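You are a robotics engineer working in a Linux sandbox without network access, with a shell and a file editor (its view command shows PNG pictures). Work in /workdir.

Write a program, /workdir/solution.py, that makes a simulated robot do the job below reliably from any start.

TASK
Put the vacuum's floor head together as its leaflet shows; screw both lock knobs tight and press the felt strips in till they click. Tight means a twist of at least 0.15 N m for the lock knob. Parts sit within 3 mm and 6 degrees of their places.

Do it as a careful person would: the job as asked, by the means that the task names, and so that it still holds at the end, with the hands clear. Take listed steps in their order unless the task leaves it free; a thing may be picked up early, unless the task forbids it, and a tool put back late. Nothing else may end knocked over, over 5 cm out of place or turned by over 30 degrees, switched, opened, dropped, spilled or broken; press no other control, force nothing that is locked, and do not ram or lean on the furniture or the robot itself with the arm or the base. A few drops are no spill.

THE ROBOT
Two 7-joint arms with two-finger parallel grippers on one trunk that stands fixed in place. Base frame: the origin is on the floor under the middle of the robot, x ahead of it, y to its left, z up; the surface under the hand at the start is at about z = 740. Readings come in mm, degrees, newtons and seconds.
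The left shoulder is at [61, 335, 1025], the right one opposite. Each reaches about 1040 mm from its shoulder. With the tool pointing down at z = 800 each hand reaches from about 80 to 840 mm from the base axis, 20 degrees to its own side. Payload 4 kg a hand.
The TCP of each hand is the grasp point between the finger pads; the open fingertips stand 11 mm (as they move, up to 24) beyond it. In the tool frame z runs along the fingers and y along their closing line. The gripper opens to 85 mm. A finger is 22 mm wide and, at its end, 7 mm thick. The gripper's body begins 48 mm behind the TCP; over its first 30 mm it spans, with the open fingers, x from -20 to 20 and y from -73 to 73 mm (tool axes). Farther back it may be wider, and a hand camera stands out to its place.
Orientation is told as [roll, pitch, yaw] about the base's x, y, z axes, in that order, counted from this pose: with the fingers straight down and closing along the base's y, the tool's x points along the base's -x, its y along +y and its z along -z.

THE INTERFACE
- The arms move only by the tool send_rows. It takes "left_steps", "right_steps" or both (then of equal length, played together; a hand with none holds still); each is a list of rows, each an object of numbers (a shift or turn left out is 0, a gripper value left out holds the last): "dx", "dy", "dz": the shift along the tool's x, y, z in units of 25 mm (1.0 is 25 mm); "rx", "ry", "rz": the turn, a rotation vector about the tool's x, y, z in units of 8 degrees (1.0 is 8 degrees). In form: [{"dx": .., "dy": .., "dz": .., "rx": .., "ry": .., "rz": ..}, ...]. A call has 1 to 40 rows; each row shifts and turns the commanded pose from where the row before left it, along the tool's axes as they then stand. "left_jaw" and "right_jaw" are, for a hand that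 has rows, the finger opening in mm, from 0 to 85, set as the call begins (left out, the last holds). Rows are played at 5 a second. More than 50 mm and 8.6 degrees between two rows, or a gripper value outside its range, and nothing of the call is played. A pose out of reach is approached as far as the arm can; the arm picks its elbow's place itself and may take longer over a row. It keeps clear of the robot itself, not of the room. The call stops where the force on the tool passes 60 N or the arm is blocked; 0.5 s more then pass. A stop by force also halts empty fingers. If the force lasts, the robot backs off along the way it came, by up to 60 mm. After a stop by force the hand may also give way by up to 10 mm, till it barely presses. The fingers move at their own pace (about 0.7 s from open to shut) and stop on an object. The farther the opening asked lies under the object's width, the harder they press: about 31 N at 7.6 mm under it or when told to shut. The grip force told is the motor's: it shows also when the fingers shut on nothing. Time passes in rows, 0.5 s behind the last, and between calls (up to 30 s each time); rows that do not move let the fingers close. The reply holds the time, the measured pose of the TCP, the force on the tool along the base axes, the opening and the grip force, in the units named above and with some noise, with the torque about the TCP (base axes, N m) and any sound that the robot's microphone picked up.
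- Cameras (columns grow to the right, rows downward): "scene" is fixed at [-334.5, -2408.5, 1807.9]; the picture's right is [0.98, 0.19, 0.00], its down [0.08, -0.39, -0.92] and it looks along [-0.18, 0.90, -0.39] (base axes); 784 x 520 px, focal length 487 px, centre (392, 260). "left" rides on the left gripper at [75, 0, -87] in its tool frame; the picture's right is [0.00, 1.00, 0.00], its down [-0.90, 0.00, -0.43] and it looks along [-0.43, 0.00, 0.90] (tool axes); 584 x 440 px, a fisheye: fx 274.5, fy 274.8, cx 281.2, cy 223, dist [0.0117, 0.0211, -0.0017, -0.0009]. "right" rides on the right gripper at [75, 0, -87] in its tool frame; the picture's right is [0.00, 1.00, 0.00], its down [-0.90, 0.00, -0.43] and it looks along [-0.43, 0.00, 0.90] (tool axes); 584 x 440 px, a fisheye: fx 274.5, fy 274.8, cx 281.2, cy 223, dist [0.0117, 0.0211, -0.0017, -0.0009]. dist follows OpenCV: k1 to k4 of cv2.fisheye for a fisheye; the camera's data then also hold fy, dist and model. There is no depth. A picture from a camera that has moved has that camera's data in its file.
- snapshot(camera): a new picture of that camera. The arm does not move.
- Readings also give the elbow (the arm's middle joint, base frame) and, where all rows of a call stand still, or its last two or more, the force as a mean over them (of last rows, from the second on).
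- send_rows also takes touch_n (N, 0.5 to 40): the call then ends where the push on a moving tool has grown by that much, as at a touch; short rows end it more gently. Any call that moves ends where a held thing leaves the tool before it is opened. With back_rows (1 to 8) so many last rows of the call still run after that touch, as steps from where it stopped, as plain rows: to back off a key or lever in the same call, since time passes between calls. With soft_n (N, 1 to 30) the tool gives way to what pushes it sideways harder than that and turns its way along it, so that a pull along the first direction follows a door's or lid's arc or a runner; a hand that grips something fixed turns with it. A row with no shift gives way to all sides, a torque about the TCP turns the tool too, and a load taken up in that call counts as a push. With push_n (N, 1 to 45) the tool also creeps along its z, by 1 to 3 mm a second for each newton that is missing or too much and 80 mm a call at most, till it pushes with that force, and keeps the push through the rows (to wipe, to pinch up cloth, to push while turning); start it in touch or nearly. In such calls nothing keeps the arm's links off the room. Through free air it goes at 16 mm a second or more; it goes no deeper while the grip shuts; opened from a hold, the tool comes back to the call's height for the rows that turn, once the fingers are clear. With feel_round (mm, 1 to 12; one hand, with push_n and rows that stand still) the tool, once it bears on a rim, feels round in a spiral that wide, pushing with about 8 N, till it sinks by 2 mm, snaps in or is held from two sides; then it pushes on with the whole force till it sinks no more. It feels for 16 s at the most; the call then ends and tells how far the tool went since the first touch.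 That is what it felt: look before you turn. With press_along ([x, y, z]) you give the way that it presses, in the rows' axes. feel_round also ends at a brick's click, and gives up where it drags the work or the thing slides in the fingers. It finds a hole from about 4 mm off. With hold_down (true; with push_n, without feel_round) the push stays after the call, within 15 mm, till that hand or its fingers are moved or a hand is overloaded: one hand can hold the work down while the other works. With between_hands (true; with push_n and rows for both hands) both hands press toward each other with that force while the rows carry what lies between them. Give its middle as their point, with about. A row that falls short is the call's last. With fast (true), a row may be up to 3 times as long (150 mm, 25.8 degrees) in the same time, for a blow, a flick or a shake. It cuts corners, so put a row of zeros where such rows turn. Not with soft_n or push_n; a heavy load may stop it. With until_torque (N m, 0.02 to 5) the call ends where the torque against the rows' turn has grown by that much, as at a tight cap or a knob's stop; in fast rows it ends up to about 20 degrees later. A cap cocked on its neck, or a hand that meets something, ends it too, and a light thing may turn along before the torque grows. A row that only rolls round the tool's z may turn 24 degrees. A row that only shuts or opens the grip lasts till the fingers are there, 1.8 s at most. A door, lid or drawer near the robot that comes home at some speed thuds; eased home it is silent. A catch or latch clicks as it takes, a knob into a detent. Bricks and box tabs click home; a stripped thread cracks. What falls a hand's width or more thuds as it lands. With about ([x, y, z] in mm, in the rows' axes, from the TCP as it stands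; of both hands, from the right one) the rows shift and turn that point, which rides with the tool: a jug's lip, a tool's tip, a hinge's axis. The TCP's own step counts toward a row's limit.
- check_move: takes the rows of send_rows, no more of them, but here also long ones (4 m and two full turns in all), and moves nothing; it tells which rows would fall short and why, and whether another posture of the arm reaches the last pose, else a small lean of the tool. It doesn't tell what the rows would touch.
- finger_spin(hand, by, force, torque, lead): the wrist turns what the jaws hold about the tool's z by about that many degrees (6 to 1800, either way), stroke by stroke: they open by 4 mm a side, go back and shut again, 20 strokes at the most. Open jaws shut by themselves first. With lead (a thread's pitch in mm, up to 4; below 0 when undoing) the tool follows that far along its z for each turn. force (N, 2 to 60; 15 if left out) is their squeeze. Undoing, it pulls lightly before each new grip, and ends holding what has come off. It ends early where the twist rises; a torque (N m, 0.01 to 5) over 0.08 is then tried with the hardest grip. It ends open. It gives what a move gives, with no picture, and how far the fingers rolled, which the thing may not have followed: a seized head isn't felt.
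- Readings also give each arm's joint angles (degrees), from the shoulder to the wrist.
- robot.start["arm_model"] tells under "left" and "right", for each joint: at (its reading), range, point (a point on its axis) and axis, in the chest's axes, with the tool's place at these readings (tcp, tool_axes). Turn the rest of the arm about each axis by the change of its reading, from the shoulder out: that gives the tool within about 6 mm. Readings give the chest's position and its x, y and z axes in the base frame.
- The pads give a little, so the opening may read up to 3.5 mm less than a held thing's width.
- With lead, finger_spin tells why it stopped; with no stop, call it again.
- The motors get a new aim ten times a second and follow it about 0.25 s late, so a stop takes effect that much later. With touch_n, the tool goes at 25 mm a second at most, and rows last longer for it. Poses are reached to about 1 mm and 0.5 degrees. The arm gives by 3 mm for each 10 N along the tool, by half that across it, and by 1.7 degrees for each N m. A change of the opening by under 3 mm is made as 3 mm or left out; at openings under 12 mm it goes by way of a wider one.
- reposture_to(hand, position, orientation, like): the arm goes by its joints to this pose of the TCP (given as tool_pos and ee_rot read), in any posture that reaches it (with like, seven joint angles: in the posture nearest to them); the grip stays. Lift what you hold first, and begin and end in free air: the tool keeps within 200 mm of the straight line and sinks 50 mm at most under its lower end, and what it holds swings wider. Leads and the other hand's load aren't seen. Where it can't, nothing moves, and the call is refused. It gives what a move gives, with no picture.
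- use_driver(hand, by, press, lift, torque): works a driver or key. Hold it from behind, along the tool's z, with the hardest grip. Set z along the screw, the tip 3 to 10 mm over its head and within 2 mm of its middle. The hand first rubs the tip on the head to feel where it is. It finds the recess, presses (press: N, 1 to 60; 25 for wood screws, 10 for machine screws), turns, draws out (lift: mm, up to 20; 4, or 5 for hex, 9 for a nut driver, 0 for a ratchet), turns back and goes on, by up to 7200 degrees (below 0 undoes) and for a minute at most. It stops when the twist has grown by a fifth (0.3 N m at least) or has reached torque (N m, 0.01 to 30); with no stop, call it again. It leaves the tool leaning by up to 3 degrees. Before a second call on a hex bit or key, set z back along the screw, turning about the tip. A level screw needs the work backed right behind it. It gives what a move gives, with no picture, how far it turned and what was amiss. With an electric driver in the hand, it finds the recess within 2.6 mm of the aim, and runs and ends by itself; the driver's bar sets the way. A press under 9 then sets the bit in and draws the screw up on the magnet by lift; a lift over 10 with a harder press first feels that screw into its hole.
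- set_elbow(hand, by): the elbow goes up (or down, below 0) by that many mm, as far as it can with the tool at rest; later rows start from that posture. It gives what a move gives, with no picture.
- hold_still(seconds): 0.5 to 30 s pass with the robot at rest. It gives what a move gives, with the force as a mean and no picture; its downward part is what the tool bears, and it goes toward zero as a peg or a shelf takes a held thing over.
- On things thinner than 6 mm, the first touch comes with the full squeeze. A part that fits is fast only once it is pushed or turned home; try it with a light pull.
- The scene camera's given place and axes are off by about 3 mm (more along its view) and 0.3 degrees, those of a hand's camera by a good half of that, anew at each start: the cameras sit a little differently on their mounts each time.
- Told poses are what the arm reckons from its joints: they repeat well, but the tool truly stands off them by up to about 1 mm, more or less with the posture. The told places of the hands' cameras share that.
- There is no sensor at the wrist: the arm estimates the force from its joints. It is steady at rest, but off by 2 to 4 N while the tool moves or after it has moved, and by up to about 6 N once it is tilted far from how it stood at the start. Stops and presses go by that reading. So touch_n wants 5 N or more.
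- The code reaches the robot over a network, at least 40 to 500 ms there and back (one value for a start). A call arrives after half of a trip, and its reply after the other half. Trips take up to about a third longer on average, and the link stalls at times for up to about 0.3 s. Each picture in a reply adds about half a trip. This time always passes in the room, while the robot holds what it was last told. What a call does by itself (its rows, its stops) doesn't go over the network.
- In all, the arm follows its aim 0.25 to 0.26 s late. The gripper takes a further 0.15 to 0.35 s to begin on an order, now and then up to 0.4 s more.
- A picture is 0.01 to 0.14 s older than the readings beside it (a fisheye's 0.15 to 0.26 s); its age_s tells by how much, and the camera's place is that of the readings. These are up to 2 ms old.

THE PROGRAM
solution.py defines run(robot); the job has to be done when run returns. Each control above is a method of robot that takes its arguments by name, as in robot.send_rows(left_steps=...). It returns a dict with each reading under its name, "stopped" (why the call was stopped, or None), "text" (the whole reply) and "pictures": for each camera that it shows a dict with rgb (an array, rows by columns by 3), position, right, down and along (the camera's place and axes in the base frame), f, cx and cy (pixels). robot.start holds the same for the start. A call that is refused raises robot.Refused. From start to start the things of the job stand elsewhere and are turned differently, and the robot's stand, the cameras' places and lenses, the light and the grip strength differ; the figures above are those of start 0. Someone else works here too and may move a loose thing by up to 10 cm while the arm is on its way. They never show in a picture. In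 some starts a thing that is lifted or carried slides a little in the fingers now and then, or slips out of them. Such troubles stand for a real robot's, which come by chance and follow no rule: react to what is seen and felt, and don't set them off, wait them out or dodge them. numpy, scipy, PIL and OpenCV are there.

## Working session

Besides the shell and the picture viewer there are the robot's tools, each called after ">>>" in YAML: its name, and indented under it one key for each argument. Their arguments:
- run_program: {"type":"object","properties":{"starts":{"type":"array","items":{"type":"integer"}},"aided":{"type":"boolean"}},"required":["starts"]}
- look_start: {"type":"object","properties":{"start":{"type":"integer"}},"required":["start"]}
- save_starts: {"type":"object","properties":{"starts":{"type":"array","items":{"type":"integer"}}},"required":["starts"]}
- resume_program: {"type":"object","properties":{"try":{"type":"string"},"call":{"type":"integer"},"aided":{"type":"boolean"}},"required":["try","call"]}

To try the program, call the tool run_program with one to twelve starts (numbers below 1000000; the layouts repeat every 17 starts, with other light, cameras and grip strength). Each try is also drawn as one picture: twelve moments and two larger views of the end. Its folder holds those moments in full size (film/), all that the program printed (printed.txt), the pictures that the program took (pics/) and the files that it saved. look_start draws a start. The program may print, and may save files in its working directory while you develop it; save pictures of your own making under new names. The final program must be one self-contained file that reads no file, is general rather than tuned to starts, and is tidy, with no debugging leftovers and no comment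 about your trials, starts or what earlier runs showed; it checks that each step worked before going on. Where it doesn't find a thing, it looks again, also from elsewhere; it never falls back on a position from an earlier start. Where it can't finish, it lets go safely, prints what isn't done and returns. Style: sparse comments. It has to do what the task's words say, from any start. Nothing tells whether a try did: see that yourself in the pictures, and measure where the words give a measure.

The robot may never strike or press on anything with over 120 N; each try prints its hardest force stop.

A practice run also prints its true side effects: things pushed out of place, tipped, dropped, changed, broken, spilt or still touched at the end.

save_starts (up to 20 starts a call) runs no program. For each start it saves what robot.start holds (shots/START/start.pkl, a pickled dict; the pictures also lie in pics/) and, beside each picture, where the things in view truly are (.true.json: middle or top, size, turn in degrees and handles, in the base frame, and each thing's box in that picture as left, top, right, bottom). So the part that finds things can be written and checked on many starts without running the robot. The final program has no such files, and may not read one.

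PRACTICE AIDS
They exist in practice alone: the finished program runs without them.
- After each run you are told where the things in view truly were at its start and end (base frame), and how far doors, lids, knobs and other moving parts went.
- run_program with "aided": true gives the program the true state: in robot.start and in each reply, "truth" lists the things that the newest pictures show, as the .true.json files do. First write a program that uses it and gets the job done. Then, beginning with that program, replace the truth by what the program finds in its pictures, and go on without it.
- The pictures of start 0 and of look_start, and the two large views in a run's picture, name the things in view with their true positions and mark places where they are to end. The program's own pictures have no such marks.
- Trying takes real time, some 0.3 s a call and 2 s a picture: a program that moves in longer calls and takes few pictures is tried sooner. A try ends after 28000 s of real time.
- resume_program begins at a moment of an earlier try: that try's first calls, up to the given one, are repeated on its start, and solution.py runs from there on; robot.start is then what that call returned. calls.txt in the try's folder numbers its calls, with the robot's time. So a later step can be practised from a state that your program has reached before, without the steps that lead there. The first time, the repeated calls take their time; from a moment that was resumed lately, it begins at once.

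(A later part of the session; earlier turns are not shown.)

```bash
cd /workdir/dev; sed -n 1620,2140p final.py
```

```text
            view.told = shift(*offset) @ view.told
            view.set_mount(arm.mount)
        return views

    def by_leaflet(self, place):
        x, y, _ = apply(inv(self.board), place)
        return x > LEAFLET.lo[0] and abs(y) < LEAFLET.hi[1]

    def credible(self, part, found):
        """Is it a real part? Near the leaflet, which shows pictures of parts, it has to lie on the table."""
        gap = gap_to(self.scenery(part), part.shape, found.pose)
        if gap < -6 or (self.by_leaflet(found.pose[:3, 3]) and (found.edges < 0.62 or gap > 3)):
            return False
        return (found.edges > 0.48 and found.colour > 0 and found.edges + 0.5 * found.colour > 0.72
                and found.score > 150 and not self.taken(part, found.pose))

    def findings(self, part, views, count, heights=(6,)):
        """What the pictures show at the places where the part's colours stand out most."""
        grid = apply(self.board, np.dstack([*np.mgrid[-200:260:4, -540:540:4], np.zeros((115, 270))]))
        grid[..., 2] = self.floor(grid)
        places = spots(part.shape, views, self.things(), np.array([grid + z * Z for z in heights]), 20, self.board)
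        places = [place for place in places if not self.taken(part, shift(*place - part.shape.middle))]
        drawn = [place for place in places if self.by_leaflet(place) and place[2] < self.floor(place) + 25]
        for place in [place for place in places if not self.by_leaflet(place)][:count] + drawn[:count // 2]:
            near = best_views(place, views, 3)
            if near and not self.taken(part, shift(*place - part.shape.middle)):
                yield search(part.shape, place, near, self.things(), self.board, self.floor)

    def find(self, parts, views):
        """Looks in the pictures for these like parts: in their cradles, then where their colour shows."""
        shape, missing = parts[0].shape, list(parts)

        def candidates():
            for pose in (self.board @ cradle for cradle in CRADLES.get(shape, [])):
                yield refine(self.evidence(parts[0], pose, best_views(pose[:3, 3], views, 3)), pose)
            yield from self.findings(parts[-1], views, len(missing) + 3)

        doubtful = []
        for found in candidates():
            if convincing(found) and self.credible(missing[0], found):
                missing.pop(0).pose = found.pose
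                if not missing:
                    return
            else:
                doubtful.append(found)
        for found in sorted(doubtful, key=lambda found: -found.edges):
            if missing and self.credible(missing[0], found):
                missing.pop(0).pose = found.pose

    def find_parts(self, views):
        for cradled in (True, False):
            self.against_scenery(views)
            for step in sorted(STEPS, key=lambda step: step.shape in (MOTOR, BLOCK)):
                if (step.shape in CRADLES) == cradled:
                    self.find([part for part in self.parts if part.step is step], views)

    def survey(self):
        for first_views in ([arm.first_view for arm in self.arms], [], []):
            try:
                self.find_shell(first_views)
                views = [view for arm in self.arms for view in self.calibrate(arm) + self.sweep(arm)]
                break
            except Trouble as trouble:
                print(f'Trying again: {trouble}')
        else:
            raise Failure('the shell could not be measured')
        self.find_parts(views)

    def inspect(self, arm, part, place):
        """Looks at a place from close by and sets the part's pose, or None if it is not there."""
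        distance = max(170, 1.7 * part.shape.radius)
        views, found = self.close_views(arm, place, (-60, 60), distance), None
        if part.pose is not None and len(views) == 2:
            found = refine(self.evidence(part, part.pose, views), part.pose)
        if found is None or not convincing(found) or not lies_level(part.shape, found.pose):
            views += self.close_views(arm, place, (150, 0, -150)[:3 - len(views)], distance)
            self.against_scenery(views, part)
            found = search(part.shape, place, views, self.things(part), self.board, self.floor)
        part.pose = None
        if self.credible(part, found):
            part.pose, part.last_seen = self.settled(part.shape, found.pose), apply(found.pose, part.shape.middle)

    def likely_places(self, part, views, count):
        """Where to look for a lost part from close by; places that were tried before come later."""
        ranked = []
        for found in self.findings(part, self.against_scenery(views), 7, HEIGHTS):
            place, credible = apply(found.pose, part.shape.middle), self.credible(part, found)
            tries = sum(norm(place - tried) < 15 for tried in part.sought_at)
            ranked.append((found.edges + 0.5 * found.colour + 0.3 * credible - 0.3 * tries, place))
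            if convincing(found) and credible and not tries:
                break
        return [place for merit, place in sorted(ranked, key=lambda entry: -entry[0])[:count] if merit > 0.3]

    def hunt(self, part):
        """Looks for a part whose place is not known: round where it was last, then everywhere."""
        def places():
            if part.last_seen is not None and part.shape.large:
                yield part.last_seen
            elif part.last_seen is not None:
                views = self.close_views(self.nearest_arm(part.last_seen), part.last_seen, (-120, 0, 120), 250, 14)
                yield from self.likely_places(part, views, 2)
            views = [view for arm in self.arms for view in self.sweep(arm, 130 * (part.goes % 2))]
            yield from self.likely_places(part, views, 3)

        for place in places():
            self.inspect(self.nearest_arm(place), part, place)
            if part.pose is not None:
                part.sought_at = []
                return
            part.sought_at.append(place)
        part.goes += 4
        raise Trouble(f'the {part.name} was not found')

    def follow_shell(self, view, *others):
        """The shell lies loose on its mat, so it is measured anew in each near picture."""
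        others = [*others, *map(self.body, self.seated())]
        about = frame(origin=view.at_height(view.centre, self.shell[2, 3] + 30))
        pose, support = fit(self.shell_body(), [view], others, (3, 3, 0.3, 0.12, 0.12, 1.5),
                            (5, 4, 3, 2, 1.4, 1, 0.8, 0.8), about)
        if support < 0.35:
            raise Trouble('the shell is no longer where it was')
        self.shell = about @ swing(pose[:3, 2], Z) @ inv(about) @ pose

    def looks_seated(self, part, views):
        evidence = self.evidence(part, self.shell @ part.seat, views)
        pose, support = fit(self.body(part), views, evidence.others, (2, 2, 0.4, 1, 1, 2), (2, 2, 1.4, 1, 0.8))
        off, area = apart(part.shape, pose, self.shell @ part.seat), evidence.match(pose[None])[2][0]
        return area < 300 or (support > 0.4 and off[0] < 2.5 and off[1] < 4)

    def review(self):
        """Looks over the work afresh: where the shell lies, and whether its parts are still in."""
        (shape, known), middle = self.shell_body(), self.middle
        views = self.close_views(self.nearest_arm(middle), middle, (-70, 70), 230, 12)
        evidence = Evidence(shape, middle, views, [], reach=110)
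        poses = np.array([shift(x, y) @ known @ turn(Z, yaw) for x, y, yaw in itertools.product(
            range(-100, 101, 25), range(-100, 101, 25), range(-40, 41, 20))])
        moved = evidence.sift(poses[evidence.match(poses)[0].argmax()], (15, 15, 0.1, 0.1, 0.1, 10), rounds=10)
        others = [self.body(part) for part in self.parts
                  if part in self.seated() or (part.seat is None and part.pose is not None)]
        pose, support = max((fit(Body(shape, pose), views, others, (4, 4, 0.3, 0.1, 0.1, 2), (5, 4, 3, 2, 1.4, 1, 0.8))
                             for pose in (known, moved)), key=lambda result: result[1])
        if support < 0.4:
            return
        self.shell = level(pose)
        for part in self.seated():
            place = apply(self.shell @ part.seat, part.shape.middle)
            if not self.looks_seated(part, views) and not self.looks_seated(part, self.close_views(
                    self.working, place, (-60, 60), max(170, 1.7 * part.shape.radius), 14)):
                part.pose, part.seat = self.shell @ part.seat, None

    # Planning

    def resting_places(self, part, seat, near):
        """Frames on free parts of the board, and what each costs on the way on to the seat."""
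        places = apply(self.board, [(x, y, -2) for x in range(-125, 150, 20) for y in range(-370, 380, 20)])
        clutter = np.vstack([apply(pose, shape.surface) for shape, pose in self.obstacles(part)])
        clutter = clutter[clutter[:, 2] > self.board[2, 3] - 1]
        room = cKDTree(clutter[:, :2]).query(places[:, :2])[0] - part.shape.radius
        room[self.floor(places) > self.board[2, 3] - 1] = 0
        tools = np.array([tool_pose(p + 30 * Z, 0) for p in [*places, (self.shell @ seat)[:3, 3]]])
        stretches = [arm.wrist(tools)[0] for arm in self.arms]
        reach = np.min([np.maximum(stretch[:-1], stretch[-1]) for stretch in stretches], axis=0)
        costs = 15 / room.clip(1, 40) + 20 * (reach - 0.92).clip(0) + norm(places - near, axis=1) / 600
        chosen = []
        for k in np.argsort(costs):
            if len(chosen) < 5 and all(norm(places[k] - places[j]) > 70 for j in chosen):
                chosen.append(k)
        return (np.array([shift(*places[k]) @ turn(Z, yaw) for k in chosen for yaw in range(0, 360, 20)]),
                np.repeat(costs[chosen], 18))

    def upright_poses(self, part, places, costs):
        """Where the part may be set down the right way up."""
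        if part.shape.large:
            cradle = self.board @ CRADLES[part.shape][0]
            return variants(part.shape, cradle if part.taken_from is None else part.taken_from)
        return let_down(part.shape, put_at(part.shape, places), costs)

    def arm_costs(self):
        return {arm: 0.3 * (arm is not self.working) for arm in self.arms}

    def direct_plan(self, part, seat):
        covers = part.shape is PLATE and norm((part.pose - self.shell)[:2, 3]) < 170 and not self.rests_at(part, seat)
        if covers or not lies_level(part.shape, part.pose):
            return None
        return best_plan(self.arm_costs(), self.body(part), holds(part.shape), *variants(part.shape, self.shell @ seat),
                         self.obstacles(part), part.shunned, 4 if part.step.rest else 25)

    def staging_plan(self, part, seat):
        """A plan that stands the part up; else one that lays it ready for that; else any that moves it."""
        shape, body, others = part.shape, self.body(part), self.obstacles(part)
        places, costs = (None, None) if shape.large else self.resting_places(part, seat, part.pose[:3, 3])
        uprights = self.upright_poses(part, places, costs)

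        def plan(ways, targets, costs):
            return best_plan(self.arm_costs(), body, ways, targets, costs, others, part.shunned, 52, SKEWS)

        found = plan(holds(shape), *uprights)
        if found or shape.large:
            return found or plan(pinches(self.arms, body, others), *uprights)
        top = top_side(part.pose)
        turnings = [swing(side, Z) for side in ([X, -X] if top[2] < -0.5 else [top])]
        halfway = np.concatenate([put_at(shape, places[::2], turning)
                                  for turning in ([part.pose] if has_axle(shape) else turnings)])
        onward = [best_plan(self.arm_costs(), Body(shape, pose), holds(shape), *uprights, others, [], 48)
                  for pose in halfway]
        return (plan(holds(shape), *let_down(shape, halfway, np.array([p.cost if p else np.inf for p in onward])))
                or plan(pinches(self.arms, body, others), *let_down(shape, put_at(shape, places, part.pose), costs)))

    def standoff(self, plan):
        """Where the hand stops for a last look before it takes a thing."""
        tips = apply(plan.pick, (0, 0, tip_depth(plan.opening)))[2]
        return plan.arm.eased(plan.pick @ shift(z=-max(25, (self.shell[2, 3] + 58 - tips) / -plan.pick[2, 2])))

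    def plan(self, part, seat):
        """A plan that the arm can follow, and whether it leads to the seat."""
        part.shunned = [entry for entry in part.shunned if np.isfinite(entry[2])]
        for _ in range(12):
            plan = direct = self.direct_plan(part, seat)
            if not direct or (part.fumbles > 1 and not part.turned):
                plan = self.staging_plan(part, seat) or direct
            if not plan:
                break
            arm, place = self.use(plan.arm), plan.target @ plan.hold.tool
            taking = [(self.standoff(plan), self.height), (plan.pick, 0)]
            if arm.can_follow(taking + [(place, self.height + 10)]):
                return plan, plan is direct
            part.shunned.append((arm, place if arm.in_reach(taking) else plan.pick, np.inf))
        raise Trouble(f'no grip reaches the {part.name}')

    # Taking and putting

    def grasp(self, part, plan):
        arm, hold = plan.arm, plan.hold
        arm.travel(self.standoff(plan), self.height, jaw=85)
        view = arm.look()
        evidence = self.evidence(part, part.pose, [view])
        pose, edges = fit(self.body(part), [view], evidence.others, (2, 2, 0.15, 0.5, 0.5, 2))
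        _, (colour,), (area,) = evidence.match(pose[None])
        if area < 150:
            pose = part.pose
        elif edges + 0.5 * min(colour, 0) < 0.3 or apart(part.shape, pose, part.pose)[0] > 4:
            raise Trouble(f'the {part.name} is no longer where it was')
        pick = pose @ inv(part.pose) @ plan.pick
        part.pose = pose
        arm.jaws(plan.opening)
        stopped = arm.move(pick @ shift(z=-14), 5, touch_n=10) or arm.close_in(
            [pick @ shift(z=-d) for d in (9, 5, 2, 0)], touch_n=8)
        if hold.feel and not stopped:
            arm.move(arm.aim @ shift(z=hold.feel), 0.5, touch_n=5)
        miss = untwist(inv(arm.pose) @ pick)
        if norm(miss[:2]) > 2.5 or miss[2] > 2.8:
            raise Trouble(f'something is in the way at the {part.name}')
        arm.jaws(max(0, hold.width - 8) * hold.square)
        part.width = hold.width if hold.square else max(arm.gap, 6)
        if not arm.holds(part.width, askew=True):
            raise Trouble(f'the {part.name} was not gripped well')
        miss = untwist(inv(arm.pose) @ pick)
        part.held, part.pose = twist(miss * (1, 0, 1, 0, 1, 0)) @ inv(hold.tool), None
        arm.clicked = False

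    @staticmethod
    def seen_in_hand(shape, held, view, slack=(0.4, 0.5, 1.2, 0.5, 2, 0.7)):
        about = frame(view.tool[:3, :3], apply(view.tool @ held, shape.middle))
        pose, support = fit(Body(shape, view.tool @ held), [view], (), slack, about=about)
        return inv(view.tool) @ pose, support

    def lift(self, arm, part):
        view = arm.look()
        part.gripped, _ = self.seen_in_hand(part.shape, part.held, view, (2, 1, 0.05, 0.5, 0.7, 0.7))
        part.held, part.first_seen = part.gripped, self.seen_in_hand(part.shape, part.gripped, view)[0]
        part.fast, part.turned = False, 0
        stopped = arm.move(shift(z=14) @ arm.aim, 4, touch_n=15)
        if stopped:
            raise Trouble(f'the {part.name} did not come up: {stopped}')
        self.check_grip(arm, part, askew=True)

    def follow_part(self, part, view):
        """Measures how far the part has slid in the fingers since it was gripped."""
        middle = shift(*apply(part.gripped, part.shape.middle))
        slides = [shift(z=z) for z in (0, -2.5, 2.5, 5, 7.5)]
        if part.shape.radius > 28:
            slides += [middle @ shift(z=z) @ turn(Y, by) @ inv(middle) for z in (0, 3.5) for by in (-5, 5)]
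        fits = [self.seen_in_hand(part.shape, slide @ part.gripped, view) for slide in slides]
        seen, support = max(fits, key=lambda entry: entry[1] + 0.12 * (entry is fits[0]))
        part.held = seen @ inv(part.first_seen) @ part.gripped
        if support < 0.3:
            raise Trouble(f'the {part.name} has shifted in the hand')

    @staticmethod
    def check_grip(arm, part, askew=False):
        if not arm.holds(part.width, askew):
            raise Trouble(f'the {part.name} slipped in the hand')

    def carry(self, arm, part, goal):
        hang = max((tool[2, 3] - apply(tool @ part.held, part.shape.surface)[:, 2].min()) for tool in (arm.aim, goal))
        arm.travel(goal, max(self.height, self.shell[2, 3] + CLEAR_HEIGHT + hang), step=25)
        self.check_grip(arm, part, askew=True)

    def insert(self, arm, part, seat):
        """Lets the held part down into its seat, trying a little to the side where it meets a rim."""
        entry, rest, stops = part.step.entry, part.step.rest, part.stops
        hover = max(entry + 14, 48 - apply(seat, part.shape.surface)[:, 2].min())

        def goal(rise, aside=(0, 0)):
            return self.shell @ shift(*aside, rise) @ seat @ inv(part.held)

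        def height():
            return (arm.pose - goal(0))[2, 3]

        self.check_grip(arm, part)
        self.carry(arm, part, goal(hover))
        for _ in range(11):
            view, aside = arm.look(), next_aside(part.shape, stops)
            self.follow_part(part, view)
            if part.shape is not PLATE:
                self.follow_shell(view, Body(part.shape, view.tool @ part.held))
            if not arm.close_in([goal(rise, aside) for rise in np.linspace(hover - 3, entry + 2, 4)], touch_n=8):
                rises = [*np.arange(entry - 6, rest + 8, -7), rest - 5]
                arm.close_in([goal(rise, aside) for rise in rises], 1, touch_n=7)
            if rest + 1.5 < height() < entry + 2:
                arm.move(shift(z=rest - 6 - height()) @ arm.aim, 1, touch_n=9)
            self.check_grip(arm, part)
            stops[aside] = height()
            if height() < rest + 1.5:
                return
            arm.move(shift(z=max(hover - height(), 3)) @ arm.aim, 4)
        raise Trouble(f'the {part.name} does not go into its seat')

    def set_down(self, arm, part, target):
        goal = target @ inv(part.held)
        self.carry(arm, part, shift(z=20) @ goal)
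        stopped = arm.close_in([shift(z=rise) @ goal for rise in (15, 11, 8)], 3, touch_n=8) or arm.move(
            shift(z=-12) @ goal @ twist(arm.lag), 1, touch_n=6)
        if stopped:
            arm.move(shift(z=1.5) @ arm.aim)
        self.let_go(arm, part)

    @staticmethod
    def draw_back(arm):
        arm.jaws(arm.gap + 4)
        arm.play([arm.aim @ shift(z=-d) for d in (2, 4, 6, 10, 16, 23, 30)])

    def let_go(self, arm, part):
        part.last_seen = apply(arm.pose @ part.held, part.shape.middle)
        part.pose, part.held = upright(part.shape, arm.pose @ part.held), None
        self.draw_back(arm)

    def confirm(self, arm, part):
        """Checks in a picture that the part lies in its seat."""
        arm.travel(arm.eased(shift(z=max(0, self.shell[2, 3] + 85 - arm.aim[2, 3])) @ arm.aim), 0, jaw=85)
        view = arm.look()
        self.follow_shell(view)
        if not self.looks_seated(part, [view]):
            part.seat = None
            raise Trouble(f'the {part.name} does not sit in its place')

    def screw(self, arm, part, seat):
        """Turns the knob down its stud until it is tight; one that jams early is undone and started again."""
        lowest = (self.shell @ seat @ inv(part.held))[2, 3]
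        highest = arm.pose[2, 3] + part.turned / 360 * KNOB_PITCH
        for _ in range(10):
            rolled, stopped = arm.spin(720, 0.22)
            part.turned += rolled
            height = max(lowest, highest - part.turned / 360 * KNOB_PITCH)
            arm.move(shift(z=min(0, height - arm.pose[2, 3])) @ arm.aim, 1, touch_n=8)
            if 'torque' in stopped and part.turned > KNOB_TURNS[0]:
                arm.spin(20, 0.32)
                return
            if 'torque' in stopped:
                arm.spin(-part.turned - 180, 0.32)
                part.turned = 0
            elif stopped or part.turned > KNOB_TURNS[1]:
                break
        raise Trouble(f'the {part.name} did not get tight')

    def press(self, arm, part, seat):
        """Presses on the felt with the shut fingers, harder and harder, until it clicks."""
        top = frame(arm.aim[:3, :3], apply(self.shell @ seat, (0, 0, FELT.hi[2]))) @ shift(z=-tip_depth(0))

        def touch():
            arm.close_in([shift(z=rise) @ top for rise in (12, 8, 5)])
            arm.move(shift(z=-4) @ top @ twist(arm.lag), 1, touch_n=6)
            return (arm.pose - top)[2, 3]

        arm.jaws(0)
        before = touch()
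        for force in (12, 20, 28, 36, 45):
            if not arm.clicked:
                arm.send([STILL] * 4, push_n=force)
        arm.aim = arm.pose
        home = arm.clicked or touch() < min(0.4, before - 0.9)
        arm.move(shift(z=25) @ top, 6)
        if not home:
            raise Trouble(f'the {part.name} did not click')

    def put_in(self, part, seat):
        """One go at a part; it ends with the part in its seat, or better placed for the next go."""
        if part.pose is not None:
            plan, part.last_seen = self.direct_plan(part, seat), apply(part.pose, part.shape.middle)
            self.inspect(plan.arm if plan else self.nearest_arm(part.last_seen), part, part.last_seen)
        if part.pose is None:
            self.hunt(part)
        there = self.rests_at(part, seat)
        if there and part.fast:
            part.seat = seat
            return
        if not there or len(part.stops) > 15:
            part.stops = {}
        plan, direct = self.plan(part, seat)
        arm, target = plan.arm, inv(self.shell) @ plan.target
        part.shunned.append((arm, plan.pick, 1))
        if direct and norm((part.pose - self.shell)[:2, 3]) > 170 and (part.taken_from is None or not part.shape.large):
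            part.taken_from = part.pose
        if direct and part.shape is PLATE and not there:
            arm.travel(shift(z=65) @ plan.target @ plan.hold.tool, self.height, jaw=85)
            self.follow_shell(arm.look())
        part.fumbles += 1
        self.grasp(part, plan)
        part.fumbles = 0
        if not (there and direct and 0 < part.turned < KNOB_TURNS[1]):
            self.lift(arm, part)
            if not direct:
                self.set_down(arm, part, plan.target)
                return
            self.insert(arm, part, target)
        if part.shape is KNOB:
            self.screw(arm, part, seat)
        self.let_go(arm, part)
        if part.shape is FELT:
            self.press(arm, part, seat)
        part.seat, part.fast = seat, True
        self.confirm(arm, part)
        following, _ = self.next_go()
        if following is None or following.shape is PLATE:
            self.review()

    def put_aside(self, arm, part):
        """Sets the held part down where it came from, or on a free part of the board."""
        choices = [] if part.taken_from is None else [(variants(part.shape, part.taken_from)[0], 0)]
        if part.shape.large:
            choices.append((self.upright_poses(part, None, None)[0], 0))
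        else:
            places, costs = self.resting_places(part, part.step.seats[0], arm.pose[:3, 3])
            choices.append(self.upright_poses(part, places, costs))
            choices.append((put_at(part.shape, places, arm.pose @ part.held), costs + 3))
        targets = np.concatenate([poses for poses, _ in choices])
        tools, others = targets @ inv(part.held), self.obstacles(part)
        costs = np.concatenate([np.broadcast_to(costs, len(poses)) for poses, costs in choices])
        costs = costs + 3 * arm.strain(tools) ** 2 + tilt(tools) / 25
        for _, k in sorted((costs[k] + crowding(clearance(tools[k], part.width + 4, others)), k)
                           for k in np.argsort(costs)[:30]):
            if arm.in_reach([(tools[k], self.height + 10)]):
                self.set_down(arm, part, targets[k])
                return
        arm.move(shift(z=self.board[2, 3] - arm.aim[2, 3]) @ arm.aim, 3, touch_n=6)
        self.let_go(arm, part)

    def free_hand(self):
        """After trouble: sets down what the hand still holds, and draws the hand back."""
        arm, part = self.working, next((part for part in self.parts if part.held is not None), None)
        if part is None:
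            self.draw_back(arm)
        elif arm.holds(part.width, askew=True) and not part.turned:
            self.put_aside(arm, part)
        else:
            dropped = arm.gap < part.width - 3.5
            self.let_go(arm, part)
            if dropped:
                part.pose, part.last_seen[2] = None, self.floor(part.last_seen) + 10

    def next_go(self):
        """A part for the first empty seat, and that seat."""
        for step in STEPS:
            for seat in step.seats:
                if not any(part.seat is seat for part in self.parts):
                    loose = [part for part in self.parts if part.step is step and part.seat is None]
                    return min(loose, key=lambda p: (-p.goes, np.inf if p.pose is None else p.pose[1, 3])), seat
        return None, None

    def assemble(self):
        (part, seat), upset = self.next_go(), False
        while part or upset:
            try:
                if upset:
                    self.free_hand()
                    if part and part.pose is None:
                        self.hunt(part)
                    self.review()
                else:
                    self.put_in(part, seat)
                upset = False
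            except Trouble as trouble:
                print(f'Trying again: {trouble}')
                upset = part is not None
            if part:
                part.goes += 1
                if part.goes > MOST_GOES and part.seat is None:
                    raise Failure(f'the {part.name} could not be put in')
            part, seat = self.next_go()

    def finish(self):
        """Leaves the hands empty and clear of the work."""
        if any(part.held is not None for part in self.parts) or (self.working and self.working.squeeze > 5):
            with suppress(Trouble):
                self.free_hand()
        for arm in self.arms:
            try:
                arm.park()
            except Trouble as trouble:
                print(f'Not parked: {trouble}')


def run(robot):
    job = Job(robot)
    try:
        job.survey()
        job.assemble()
    except Exception as reason:
        print(f'Stopped: {reason}. Not done:', ', '.join(part.name for part in job.parts if part.seat is None))
    job.finish()
```

```bash
cd /workdir/dev; cp final.py final_v026.py; cp -r src src_v7
```

```text
(no output)
```

>>> run_program:
  starts: [118,119,120,121,122,123,124,125]

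```text
start 118: the program ran to its end; ended at 1859 s after 950 calls; force stops 0; side effects: none; picture: runs/026_start118/film.png
truly, at the start (base frame, mm): bearing block middle [288.0, -96.0, 766.0], turned 101.0 degrees; front roller middle [282.0, -135.0, 769.0], turned -90.0 degrees; rear wheel middle [362.0, -135.0, 776.0], turned -90.0 degrees; bearing block middle [273.0, 28.0, 766.0], turned 104.0 degrees; front roller middle [282.0, -200.0, 769.0], turned -90.0 degrees; rear wheel middle [362.0, -200.0, 776.0], turned -90.0 degrees; brush motor middle [344.0, -246.0, 759.0], turned 10.0 degrees; idler gear middle [282.0, -270.0, 769.0], turned -90.0 degrees; brush roll middle [517.0, -218.0, 773.0], turned -90.0 degrees; suction throat middle [447.0, -221.0, 766.0], turned 163.0 degrees; sole plate middle [451.0, 338.0, 769.0], turned -90.0 degrees; lock knob middle [243.0, -93.0, 755.0], turned 1.0 degrees; felt strip middle [218.0, 181.0, 746.0], turned -68.0 degrees; lock knob middle [233.0, -349.0, 751.0], turned 135.0 degrees; felt strip middle [333.0, 446.0, 754.0], turned -60.0 degrees; floor head shell middle [440.0, 60.0, 778.0], turned -90.0 degrees
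truly, at the end (base frame, mm): front roller middle [349.0, 128.0, 788.0], turned -89.0 degrees; rear wheel middle [489.0, 98.0, 786.0], turned -90.0 degrees; bearing block middle [381.0, 169.0, 772.0], turned 91.0 degrees; front roller middle [350.0, -11.0, 788.0], turned -90.0 degrees; rear wheel middle [490.0, 22.0, 786.0], turned -90.0 degrees; brush roll middle [382.0, 59.0, 778.0], turned -90.0 degrees; sole plate middle [427.0, 59.0, 797.0], turned -90.0 degrees; lock knob middle [447.0, 159.0, 801.0], turned -9.0 degrees; felt strip middle [417.0, 1.0, 800.0], turned -89.0 degrees; lock knob middle [448.0, -41.0, 801.0], turned 47.0 degrees; felt strip middle [416.0, 117.0, 800.0], turned -90.0 degrees; new impeller middle [489.0, -720.0, 752.0], turned -90.0 degrees
Trying again: the left hand did not get there: stopped in row 6 (left hand): the held thing left the tool; the commanded pose is now the measured one

start 119: the program ran to its end; ended at 1874 s after 867 calls; force stops 0; side effects: none; picture: runs/026_start119/film.png
truly, at the start (base frame, mm): bearing block middle [322.0, 8.0, 766.0], turned -64.0 degrees; front roller middle [332.0, -85.0, 769.0], turned -90.0 degrees; rear wheel middle [412.0, -85.0, 776.0], turned -90.0 degrees; bearing block middle [319.0, -46.0, 766.0], turned 61.0 degrees; front roller middle [332.0, -150.0, 769.0], turned -90.0 degrees; rear wheel middle [412.0, -150.0, 776.0], turned -90.0 degrees; brush motor middle [464.0, -321.0, 754.0], turned -49.0 degrees; idler gear middle [332.0, -220.0, 769.0], turned -90.0 degrees; brush roll middle [567.0, -168.0, 773.0], turned -90.0 degrees; suction throat middle [349.0, -281.0, 766.0], turned 47.0 degrees; sole plate middle [501.0, 388.0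, 769.0], turned -90.0 degrees; lock knob middle [476.0, -133.0, 755.0], turned 81.0 degrees; felt strip middle [283.0, 323.0, 752.0], turned -33.0 degrees; lock knob middle [280.0, -162.0, 748.0], turned 38.0 degrees; felt strip middle [362.0, 484.0, 754.0], turned -18.0 degrees; floor head shell middle [490.0, 110.0, 778.0], turned -90.0 degrees
truly, at the end (base frame, mm): bearing block middle [430.0, 219.0, 772.0], turned -90.0 degrees; front roller middle [398.0, 178.0, 788.0], turned -90.0 degrees; rear wheel middle [539.0, 147.0, 786.0], turned -90.0 degrees; front roller middle [400.0, 39.0, 788.0], turned -90.0 degrees; rear wheel middle [539.0, 72.0, 786.0], turned -90.0 degrees; brush roll middle [431.0, 110.0, 778.0], turned -90.0 degrees; sole plate middle [476.0, 109.0, 797.0], turned -90.0 degrees; lock knob middle [496.0, 209.0, 801.0], turned -125.0 degrees; felt strip middle [467.0, 50.0, 800.0], turned 90.0 degrees; lock knob middle [497.0, 9.0, 801.0], turned -121.0 degrees; felt strip middle [466.0, 166.0, 800.0], turned -90.0 degrees; new impeller middle [539.0, -670.0, 752.0], turned -90.0 degrees

start 120: the program ran to its end; ended at 2400 s after 1182 calls; force stops 0; side effects: none; picture: runs/026_start120/film.png
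truly, at the start (base frame, mm): bearing block middle [401.0, 91.0, 746.0], turned -168.0 degrees; front roller middle [482.0, -135.0, 769.0], turned -90.0 degrees; rear wheel middle [562.0, -135.0, 776.0], turned -90.0 degrees; bearing block middle [457.0, -32.0, 766.0], turned 121.0 degrees; front roller middle [482.0, -200.0, 769.0], turned -90.0 degrees; rear wheel middle [562.0, -200.0, 776.0], turned -90.0 degrees; brush motor middle [458.0, -322.0, 759.0], turned 15.0 degrees; idler gear middle [482.0, -270.0, 769.0], turned -90.0 degrees; brush roll middle [717.0, -218.0, 773.0], turned -90.0 degrees; suction throat middle [795.0, -277.0, 762.0], turned 5.0 degrees; sole plate middle [651.0, 338.0, 769.0], turned -90.0 degrees; lock knob middle [449.0, 17.0, 755.0], turned -64.0 degrees; felt strip middle [429.0, 363.0, 751.0], turned -144.0 degrees; lock knob middle [630.0, -238.0, 755.0], turned -53.0 degrees; felt strip middle [464.0, 184.0, 754.0], turned -109.0 degrees; floor head shell middle [640.0, 60.0, 778.0], turned -90.0 degrees
truly, at the end (base frame, mm): front roller middle [548.0, 124.0, 788.0], turned -89.0 degrees; rear wheel middle [688.0, 92.0, 786.0], turned -90.0 degrees; front roller middle [549.0, -16.0, 788.0], turned -90.0 degrees; rear wheel middle [689.0, 17.0, 786.0], turned -90.0 degrees; brush roll middle [581.0, 55.0, 778.0], turned -90.0 degrees; suction throat middle [631.0, 54.0, 772.0], turned -89.0 degrees; sole plate middle [625.0, 53.0, 797.0], turned -90.0 degrees; lock knob middle [645.0, 154.0, 801.0], turned 127.0 degrees; felt strip middle [615.0, 111.0, 800.0], turned -90.0 degrees; lock knob middle [647.0, -46.0, 801.0], turned -7.0 degrees; felt strip middle [616.0, -5.0, 800.0], turned -90.0 degrees
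Trying again: the brush motor does not go into its seat
Trying again: the idler gear does not go into its seat
Trying again: the right hand did not get there: stopped in row 16 (right hand): the held thing left the tool; the commanded pose is now the measured one

start 121: the program ran to its end; ended at 2115 s after 1045 calls; force stops 0; side effects: none; picture: runs/026_start121/film.png
truly, at the start (base frame, mm): bearing block middle [376.0, 170.0, 757.0], turned 38.0 degrees; front roller middle [432.0, -135.0, 769.0], turned -90.0 degrees; rear wheel middle [512.0, -135.0, 776.0], turned -90.0 degrees; bearing block middle [358.0, 71.0, 746.0], turned 117.0 degrees; front roller middle [432.0, -200.0, 769.0], turned -90.0 degrees; rear wheel middle [512.0, -200.0, 776.0], turned -90.0 degrees; brush motor middle [598.0, -308.0, 759.0], turned -168.0 degrees; idler gear middle [432.0, -270.0, 769.0], turned -90.0 degrees; brush roll middle [667.0, -218.0, 773.0], turned -90.0 degrees; suction throat middle [396.0, -330.0, 766.0], turned -134.0 degrees; sole plate middle [601.0, 338.0, 769.0], turned -90.0 degrees; lock knob middle [416.0, -37.0, 755.0], turned -40.0 degrees; felt strip middle [416.0, 277.0, 754.0], turned 71.0 degrees; lock knob middle [396.0, -90.0, 755.0], turned -104.0 degrees; felt strip middle [674.0, 260.0, 754.0], turned -99.0 degrees; floor head shell middle [590.0, 60.0, 778.0], turned -90.0 degrees
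truly, at the end (base frame, mm): bearing block middle [542.0, 179.0, 772.0], turned -99.0 degrees; front roller middle [504.0, 145.0, 788.0], turned -99.0 degrees; rear wheel middle [637.0, 91.0, 786.0], turned -99.0 degrees; front roller middle [482.0, 6.0, 788.0], turned -99.0 degrees; rear wheel middle [625.0, 16.0, 786.0], turned -99.0 degrees; brush roll middle [524.0, 71.0, 778.0], turned -99.0 degrees; sole plate middle [570.0, 63.0, 797.0], turned -99.0 degrees; lock knob middle [606.0, 159.0, 801.0], turned 22.0 degrees; felt strip middle [569.0, 122.0, 800.0], turned 81.0 degrees; lock knob middle [574.0, -39.0, 801.0], turned 5.0 degrees; felt strip middle [551.0, 7.0, 800.0], turned -99.0 degrees
Trying again: the right hand did not get there: stopped in row 11 (right hand): the held thing left the tool; the commanded pose is now the measured one
Trying again: something is in the way at the lock knob
Trying again: the shell is no longer where it was

start 122: the program ran to its end; ended at 1663 s after 794 calls; force stops 0; side effects: none; picture: runs/026_start122/film.png
truly, at the start (base frame, mm): bearing block middle [305.0, 96.0, 766.0], turned 103.0 degrees; front roller middle [332.0, -185.0, 769.0], turned -90.0 degrees; rear wheel middle [412.0, -185.0, 776.0], turned -90.0 degrees; bearing block middle [340.0, -10.0, 766.0], turned -134.0 degrees; front roller middle [332.0, -250.0, 769.0], turned -90.0 degrees; rear wheel middle [412.0, -250.0, 776.0], turned -90.0 degrees; brush motor middle [312.0, -131.0, 759.0], turned -157.0 degrees; idler gear middle [332.0, -320.0, 769.0], turned -90.0 degrees; brush roll middle [567.0, -268.0, 773.0], turned -90.0 degrees; suction throat middle [496.0, -290.0, 766.0], turned -114.0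 degrees; sole plate middle [501.0, 288.0, 769.0], turned -90.0 degrees; lock knob middle [283.0, -193.0, 752.0], turned -24.0 degrees; felt strip middle [392.0, 276.0, 754.0], turned -61.0 degrees; lock knob middle [323.0, -382.0, 755.0], turned -47.0 degrees; felt strip middle [398.0, 381.0, 754.0], turned 75.0 degrees; floor head shell middle [490.0, 10.0, 778.0], turned -90.0 degrees
truly, at the end (base frame, mm): bearing block middle [434.0, 123.0, 772.0], turned 89.0 degrees; front roller middle [402.0, 83.0, 788.0], turned -91.0 degrees; rear wheel middle [542.0, 49.0, 786.0], turned -91.0 degrees; front roller middle [400.0, -57.0, 788.0], turned -91.0 degrees; rear wheel middle [541.0, -26.0, 786.0], turned -91.0 degrees; brush roll middle [433.0, 13.0, 778.0], turned -91.0 degrees; sole plate middle [479.0, 12.0, 797.0], turned -91.0 degrees; lock knob middle [501.0, 112.0, 801.0], turned 28.0 degrees; felt strip middle [468.0, -46.0, 800.0], turned -91.0 degrees; lock knob middle [498.0, -88.0, 801.0], turned -22.0 degrees; felt strip middle [470.0, 70.0, 800.0], turned 89.0 degrees; new impeller middle [539.0, -770.0, 752.0], turned -90.0 degrees

start 123: the program ran to its end; ended at 1728 s after 777 calls; force stops 0; side effects: none; picture: runs/026_start123/film.png
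truly, at the start (base frame, mm): bearing block middle [326.0, 136.0, 757.0], turned -131.0 degrees; front roller middle [382.0, -185.0, 769.0], turned -90.0 degrees; rear wheel middle [462.0, -185.0, 776.0], turned -90.0 degrees; bearing block middle [376.0, 91.0, 766.0], turned 41.0 degrees; front roller middle [382.0, -250.0, 769.0], turned -90.0 degrees; rear wheel middle [462.0, -250.0, 776.0], turned -90.0 degrees; brush motor middle [377.0, -18.0, 759.0], turned -47.0 degrees; idler gear middle [382.0, -320.0, 769.0], turned -90.0 degrees; brush roll middle [617.0, -268.0, 773.0], turned -90.0 degrees; suction throat middle [557.0, -232.0, 766.0], turned 90.0 degrees; sole plate middle [551.0, 288.0, 769.0], turned -90.0 degrees; lock knob middle [323.0, 75.0, 746.0], turned -106.0 degrees; felt strip middle [424.0, 269.0, 754.0], turned -179.0 degrees; lock knob middle [540.0, -173.0, 755.0], turned -156.0 degrees; felt strip middle [479.0, 213.0, 754.0], turned -8.0 degrees; floor head shell middle [540.0, 10.0, 778.0], turned -90.0 degrees
truly, at the end (base frame, mm): bearing block middle [482.0, 119.0, 772.0], turned -91.0 degrees; front roller middle [450.0, 79.0, 788.0], turned -90.0 degrees; rear wheel middle [590.0, 46.0, 786.0], turned -91.0 degrees; front roller middle [448.0, -61.0, 788.0], turned -90.0 degrees; rear wheel middle [589.0, -30.0, 786.0], turned -90.0 degrees; brush roll middle [482.0, 9.0, 778.0], turned -91.0 degrees; suction throat middle [532.0, 9.0, 772.0], turned -90.0 degrees; sole plate middle [526.0, 9.0, 797.0], turned -91.0 degrees; lock knob middle [548.0, 109.0, 801.0], turned 82.0 degrees; felt strip middle [517.0, 67.0, 800.0], turned 89.0 degrees; lock knob middle [546.0, -91.0, 801.0], turned -125.0 degrees; felt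 strip middle [515.0, -49.0, 800.0], turned -91.0 degrees
Trying again: the brush roll is no longer where it was

start 124: the program ran to its end; ended at 1700 s after 781 calls; force stops 0; side effects: none; picture: runs/026_start124/film.png
truly, at the start (base frame, mm): bearing block middle [419.0, 192.0, 766.0], turned -153.0 degrees; front roller middle [432.0, -35.0, 769.0], turned -90.0 degrees; rear wheel middle [512.0, -35.0, 776.0], turned -90.0 degrees; bearing block middle [482.0, 465.0, 766.0], turned -121.0 degrees; front roller middle [432.0, -100.0, 769.0], turned -90.0 degrees; rear wheel middle [512.0, -100.0, 776.0], turned -90.0 degrees; brush motor middle [422.0, -222.0, 759.0], turned -102.0 degrees; idler gear middle [432.0, -170.0, 769.0], turned -90.0 degrees; brush roll middle [667.0, -118.0, 773.0], turned -90.0 degrees; suction throat middle [513.0, -208.0, 766.0], turned 58.0 degrees; sole plate middle [601.0, 438.0, 769.0], turned -90.0 degrees; lock knob middle [655.0, 313.0, 755.0], turned 82.0 degrees; felt strip middle [386.0, 348.0, 753.0], turned 17.0 degrees; lock knob middle [420.0, 272.0, 755.0], turned -4.0 degrees; felt strip middle [409.0, 490.0, 754.0], turned 88.0 degrees; floor head shell middle [590.0, 160.0, 778.0], turned -90.0 degrees
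truly, at the end (base frame, mm): front roller middle [499.0, 232.0, 788.0], turned -89.0 degrees; rear wheel middle [639.0, 199.0, 786.0], turned -91.0 degrees; bearing block middle [531.0, 272.0, 772.0], turned -90.0 degrees; front roller middle [498.0, 92.0, 788.0], turned -91.0 degrees; rear wheel middle [639.0, 124.0, 786.0], turned -90.0 degrees; brush roll middle [530.0, 163.0, 778.0], turned -90.0 degrees; suction throat middle [581.0, 161.0, 772.0], turned -90.0 degrees; sole plate middle [576.0, 161.0, 797.0], turned -90.0 degrees; lock knob middle [597.0, 261.0, 801.0], turned 7.0 degrees; felt strip middle [566.0, 103.0, 800.0], turned -90.0 degrees; lock knob middle [596.0, 61.0, 801.0], turned 22.0 degrees; felt strip middle [566.0, 219.0, 800.0], turned 90.0 degrees

start 125: the program ran to its end; ended at 2519 s after 1255 calls; force stops 0; side effects: none; picture: runs/026_start125/film.png
truly, at the start (base frame, mm): bearing block middle [276.0, 231.0, 757.0], turned 73.0 degrees; front roller middle [332.0, -185.0, 769.0], turned -90.0 degrees; rear wheel middle [412.0, -185.0, 776.0], turned -90.0 degrees; bearing block middle [298.0, 192.0, 766.0], turned 64.0 degrees; front roller middle [332.0, -250.0, 769.0], turned -90.0 degrees; rear wheel middle [412.0, -250.0, 776.0], turned -90.0 degrees; brush motor middle [484.0, -276.0, 759.0], turned -18.0 degrees; idler gear middle [332.0, -320.0, 769.0], turned -90.0 degrees; brush roll middle [567.0, -268.0, 773.0], turned -90.0 degrees; suction throat middle [647.0, -333.0, 763.0], turned 22.0 degrees; sole plate middle [501.0, 288.0, 769.0], turned -90.0 degrees; lock knob middle [458.0, 238.0, 755.0], turned 164.0 degrees; felt strip middle [351.0, 233.0, 754.0], turned -109.0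 degrees; lock knob middle [298.0, -80.0, 755.0], turned 111.0 degrees; felt strip middle [273.0, 391.0, 746.0], turned -89.0 degrees; floor head shell middle [490.0, 10.0, 778.0], turned -90.0 degrees
truly, at the end (base frame, mm): bearing block middle [430.0, 120.0, 772.0], turned 90.0 degrees; front roller middle [398.0, 81.0, 788.0], turned -90.0 degrees; rear wheel middle [538.0, 48.0, 786.0], turned -90.0 degrees; front roller middle [398.0, -60.0, 788.0], turned -90.0 degrees; rear wheel middle [538.0, -28.0, 786.0], turned -90.0 degrees; brush roll middle [430.0, 10.0, 778.0], turned -90.0 degrees; sole plate middle [475.0, 11.0, 797.0], turned -90.0 degrees; lock knob middle [496.0, 111.0, 801.0], turned -169.0 degrees; felt strip middle [465.0, -47.0, 800.0], turned 90.0 degrees; lock knob middle [496.0, -89.0, 801.0], turned -45.0 degrees; felt strip middle [465.0, 69.0, 800.0], turned -90.0 degrees; new impeller middle [539.0, -770.0, 752.0], turned -90.0 degrees
Trying again: the right hand did not get there: stopped in row 7 (right hand): the held thing left the tool; the commanded pose is now the measured one
Trying again: the left hand did not get there: stopped in row 8 (left hand): the held thing left the tool; the commanded pose is now the measured one
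Trying again: the left hand did not get there: stopped in row 33 (left hand): the held thing left the tool; the commanded pose is now the measured one
Trying again: the felt strip was not found
```

```bash
cd /workdir; ls runs/026_start120 runs/026_start120/film; ls runs/026_start120/pics | wc -l; cat runs/026_start120/printed.txt | cut -c1-300; sed -n 1,5p runs/026_start120/calls.txt | cut -c1-300
```

```text
runs/026_start120:
calls.txt
film
film.png
pics
printed.txt
solution.py

runs/026_start120/film:
00_0s.png
01_48s.png
02_114s.png
03_186s.png
04_330s.png
05_507s.png
06_777s.png
07_958s.png
08_1178s.png
09_1451s.png
10_2018s.png
11_2400s.png
360
Trying again: the brush motor does not go into its seat
Trying again: the idler gear does not go into its seat
Trying again: the right hand did not get there: stopped in row 16 (right hand): the held thing left the tool; the commanded pose is now the measured one
1 11.0 s send_rows
2 11.2 s check_move
3 14.0 s send_rows
4 15.7 s hold_still
5 16.0 s snapshot
```

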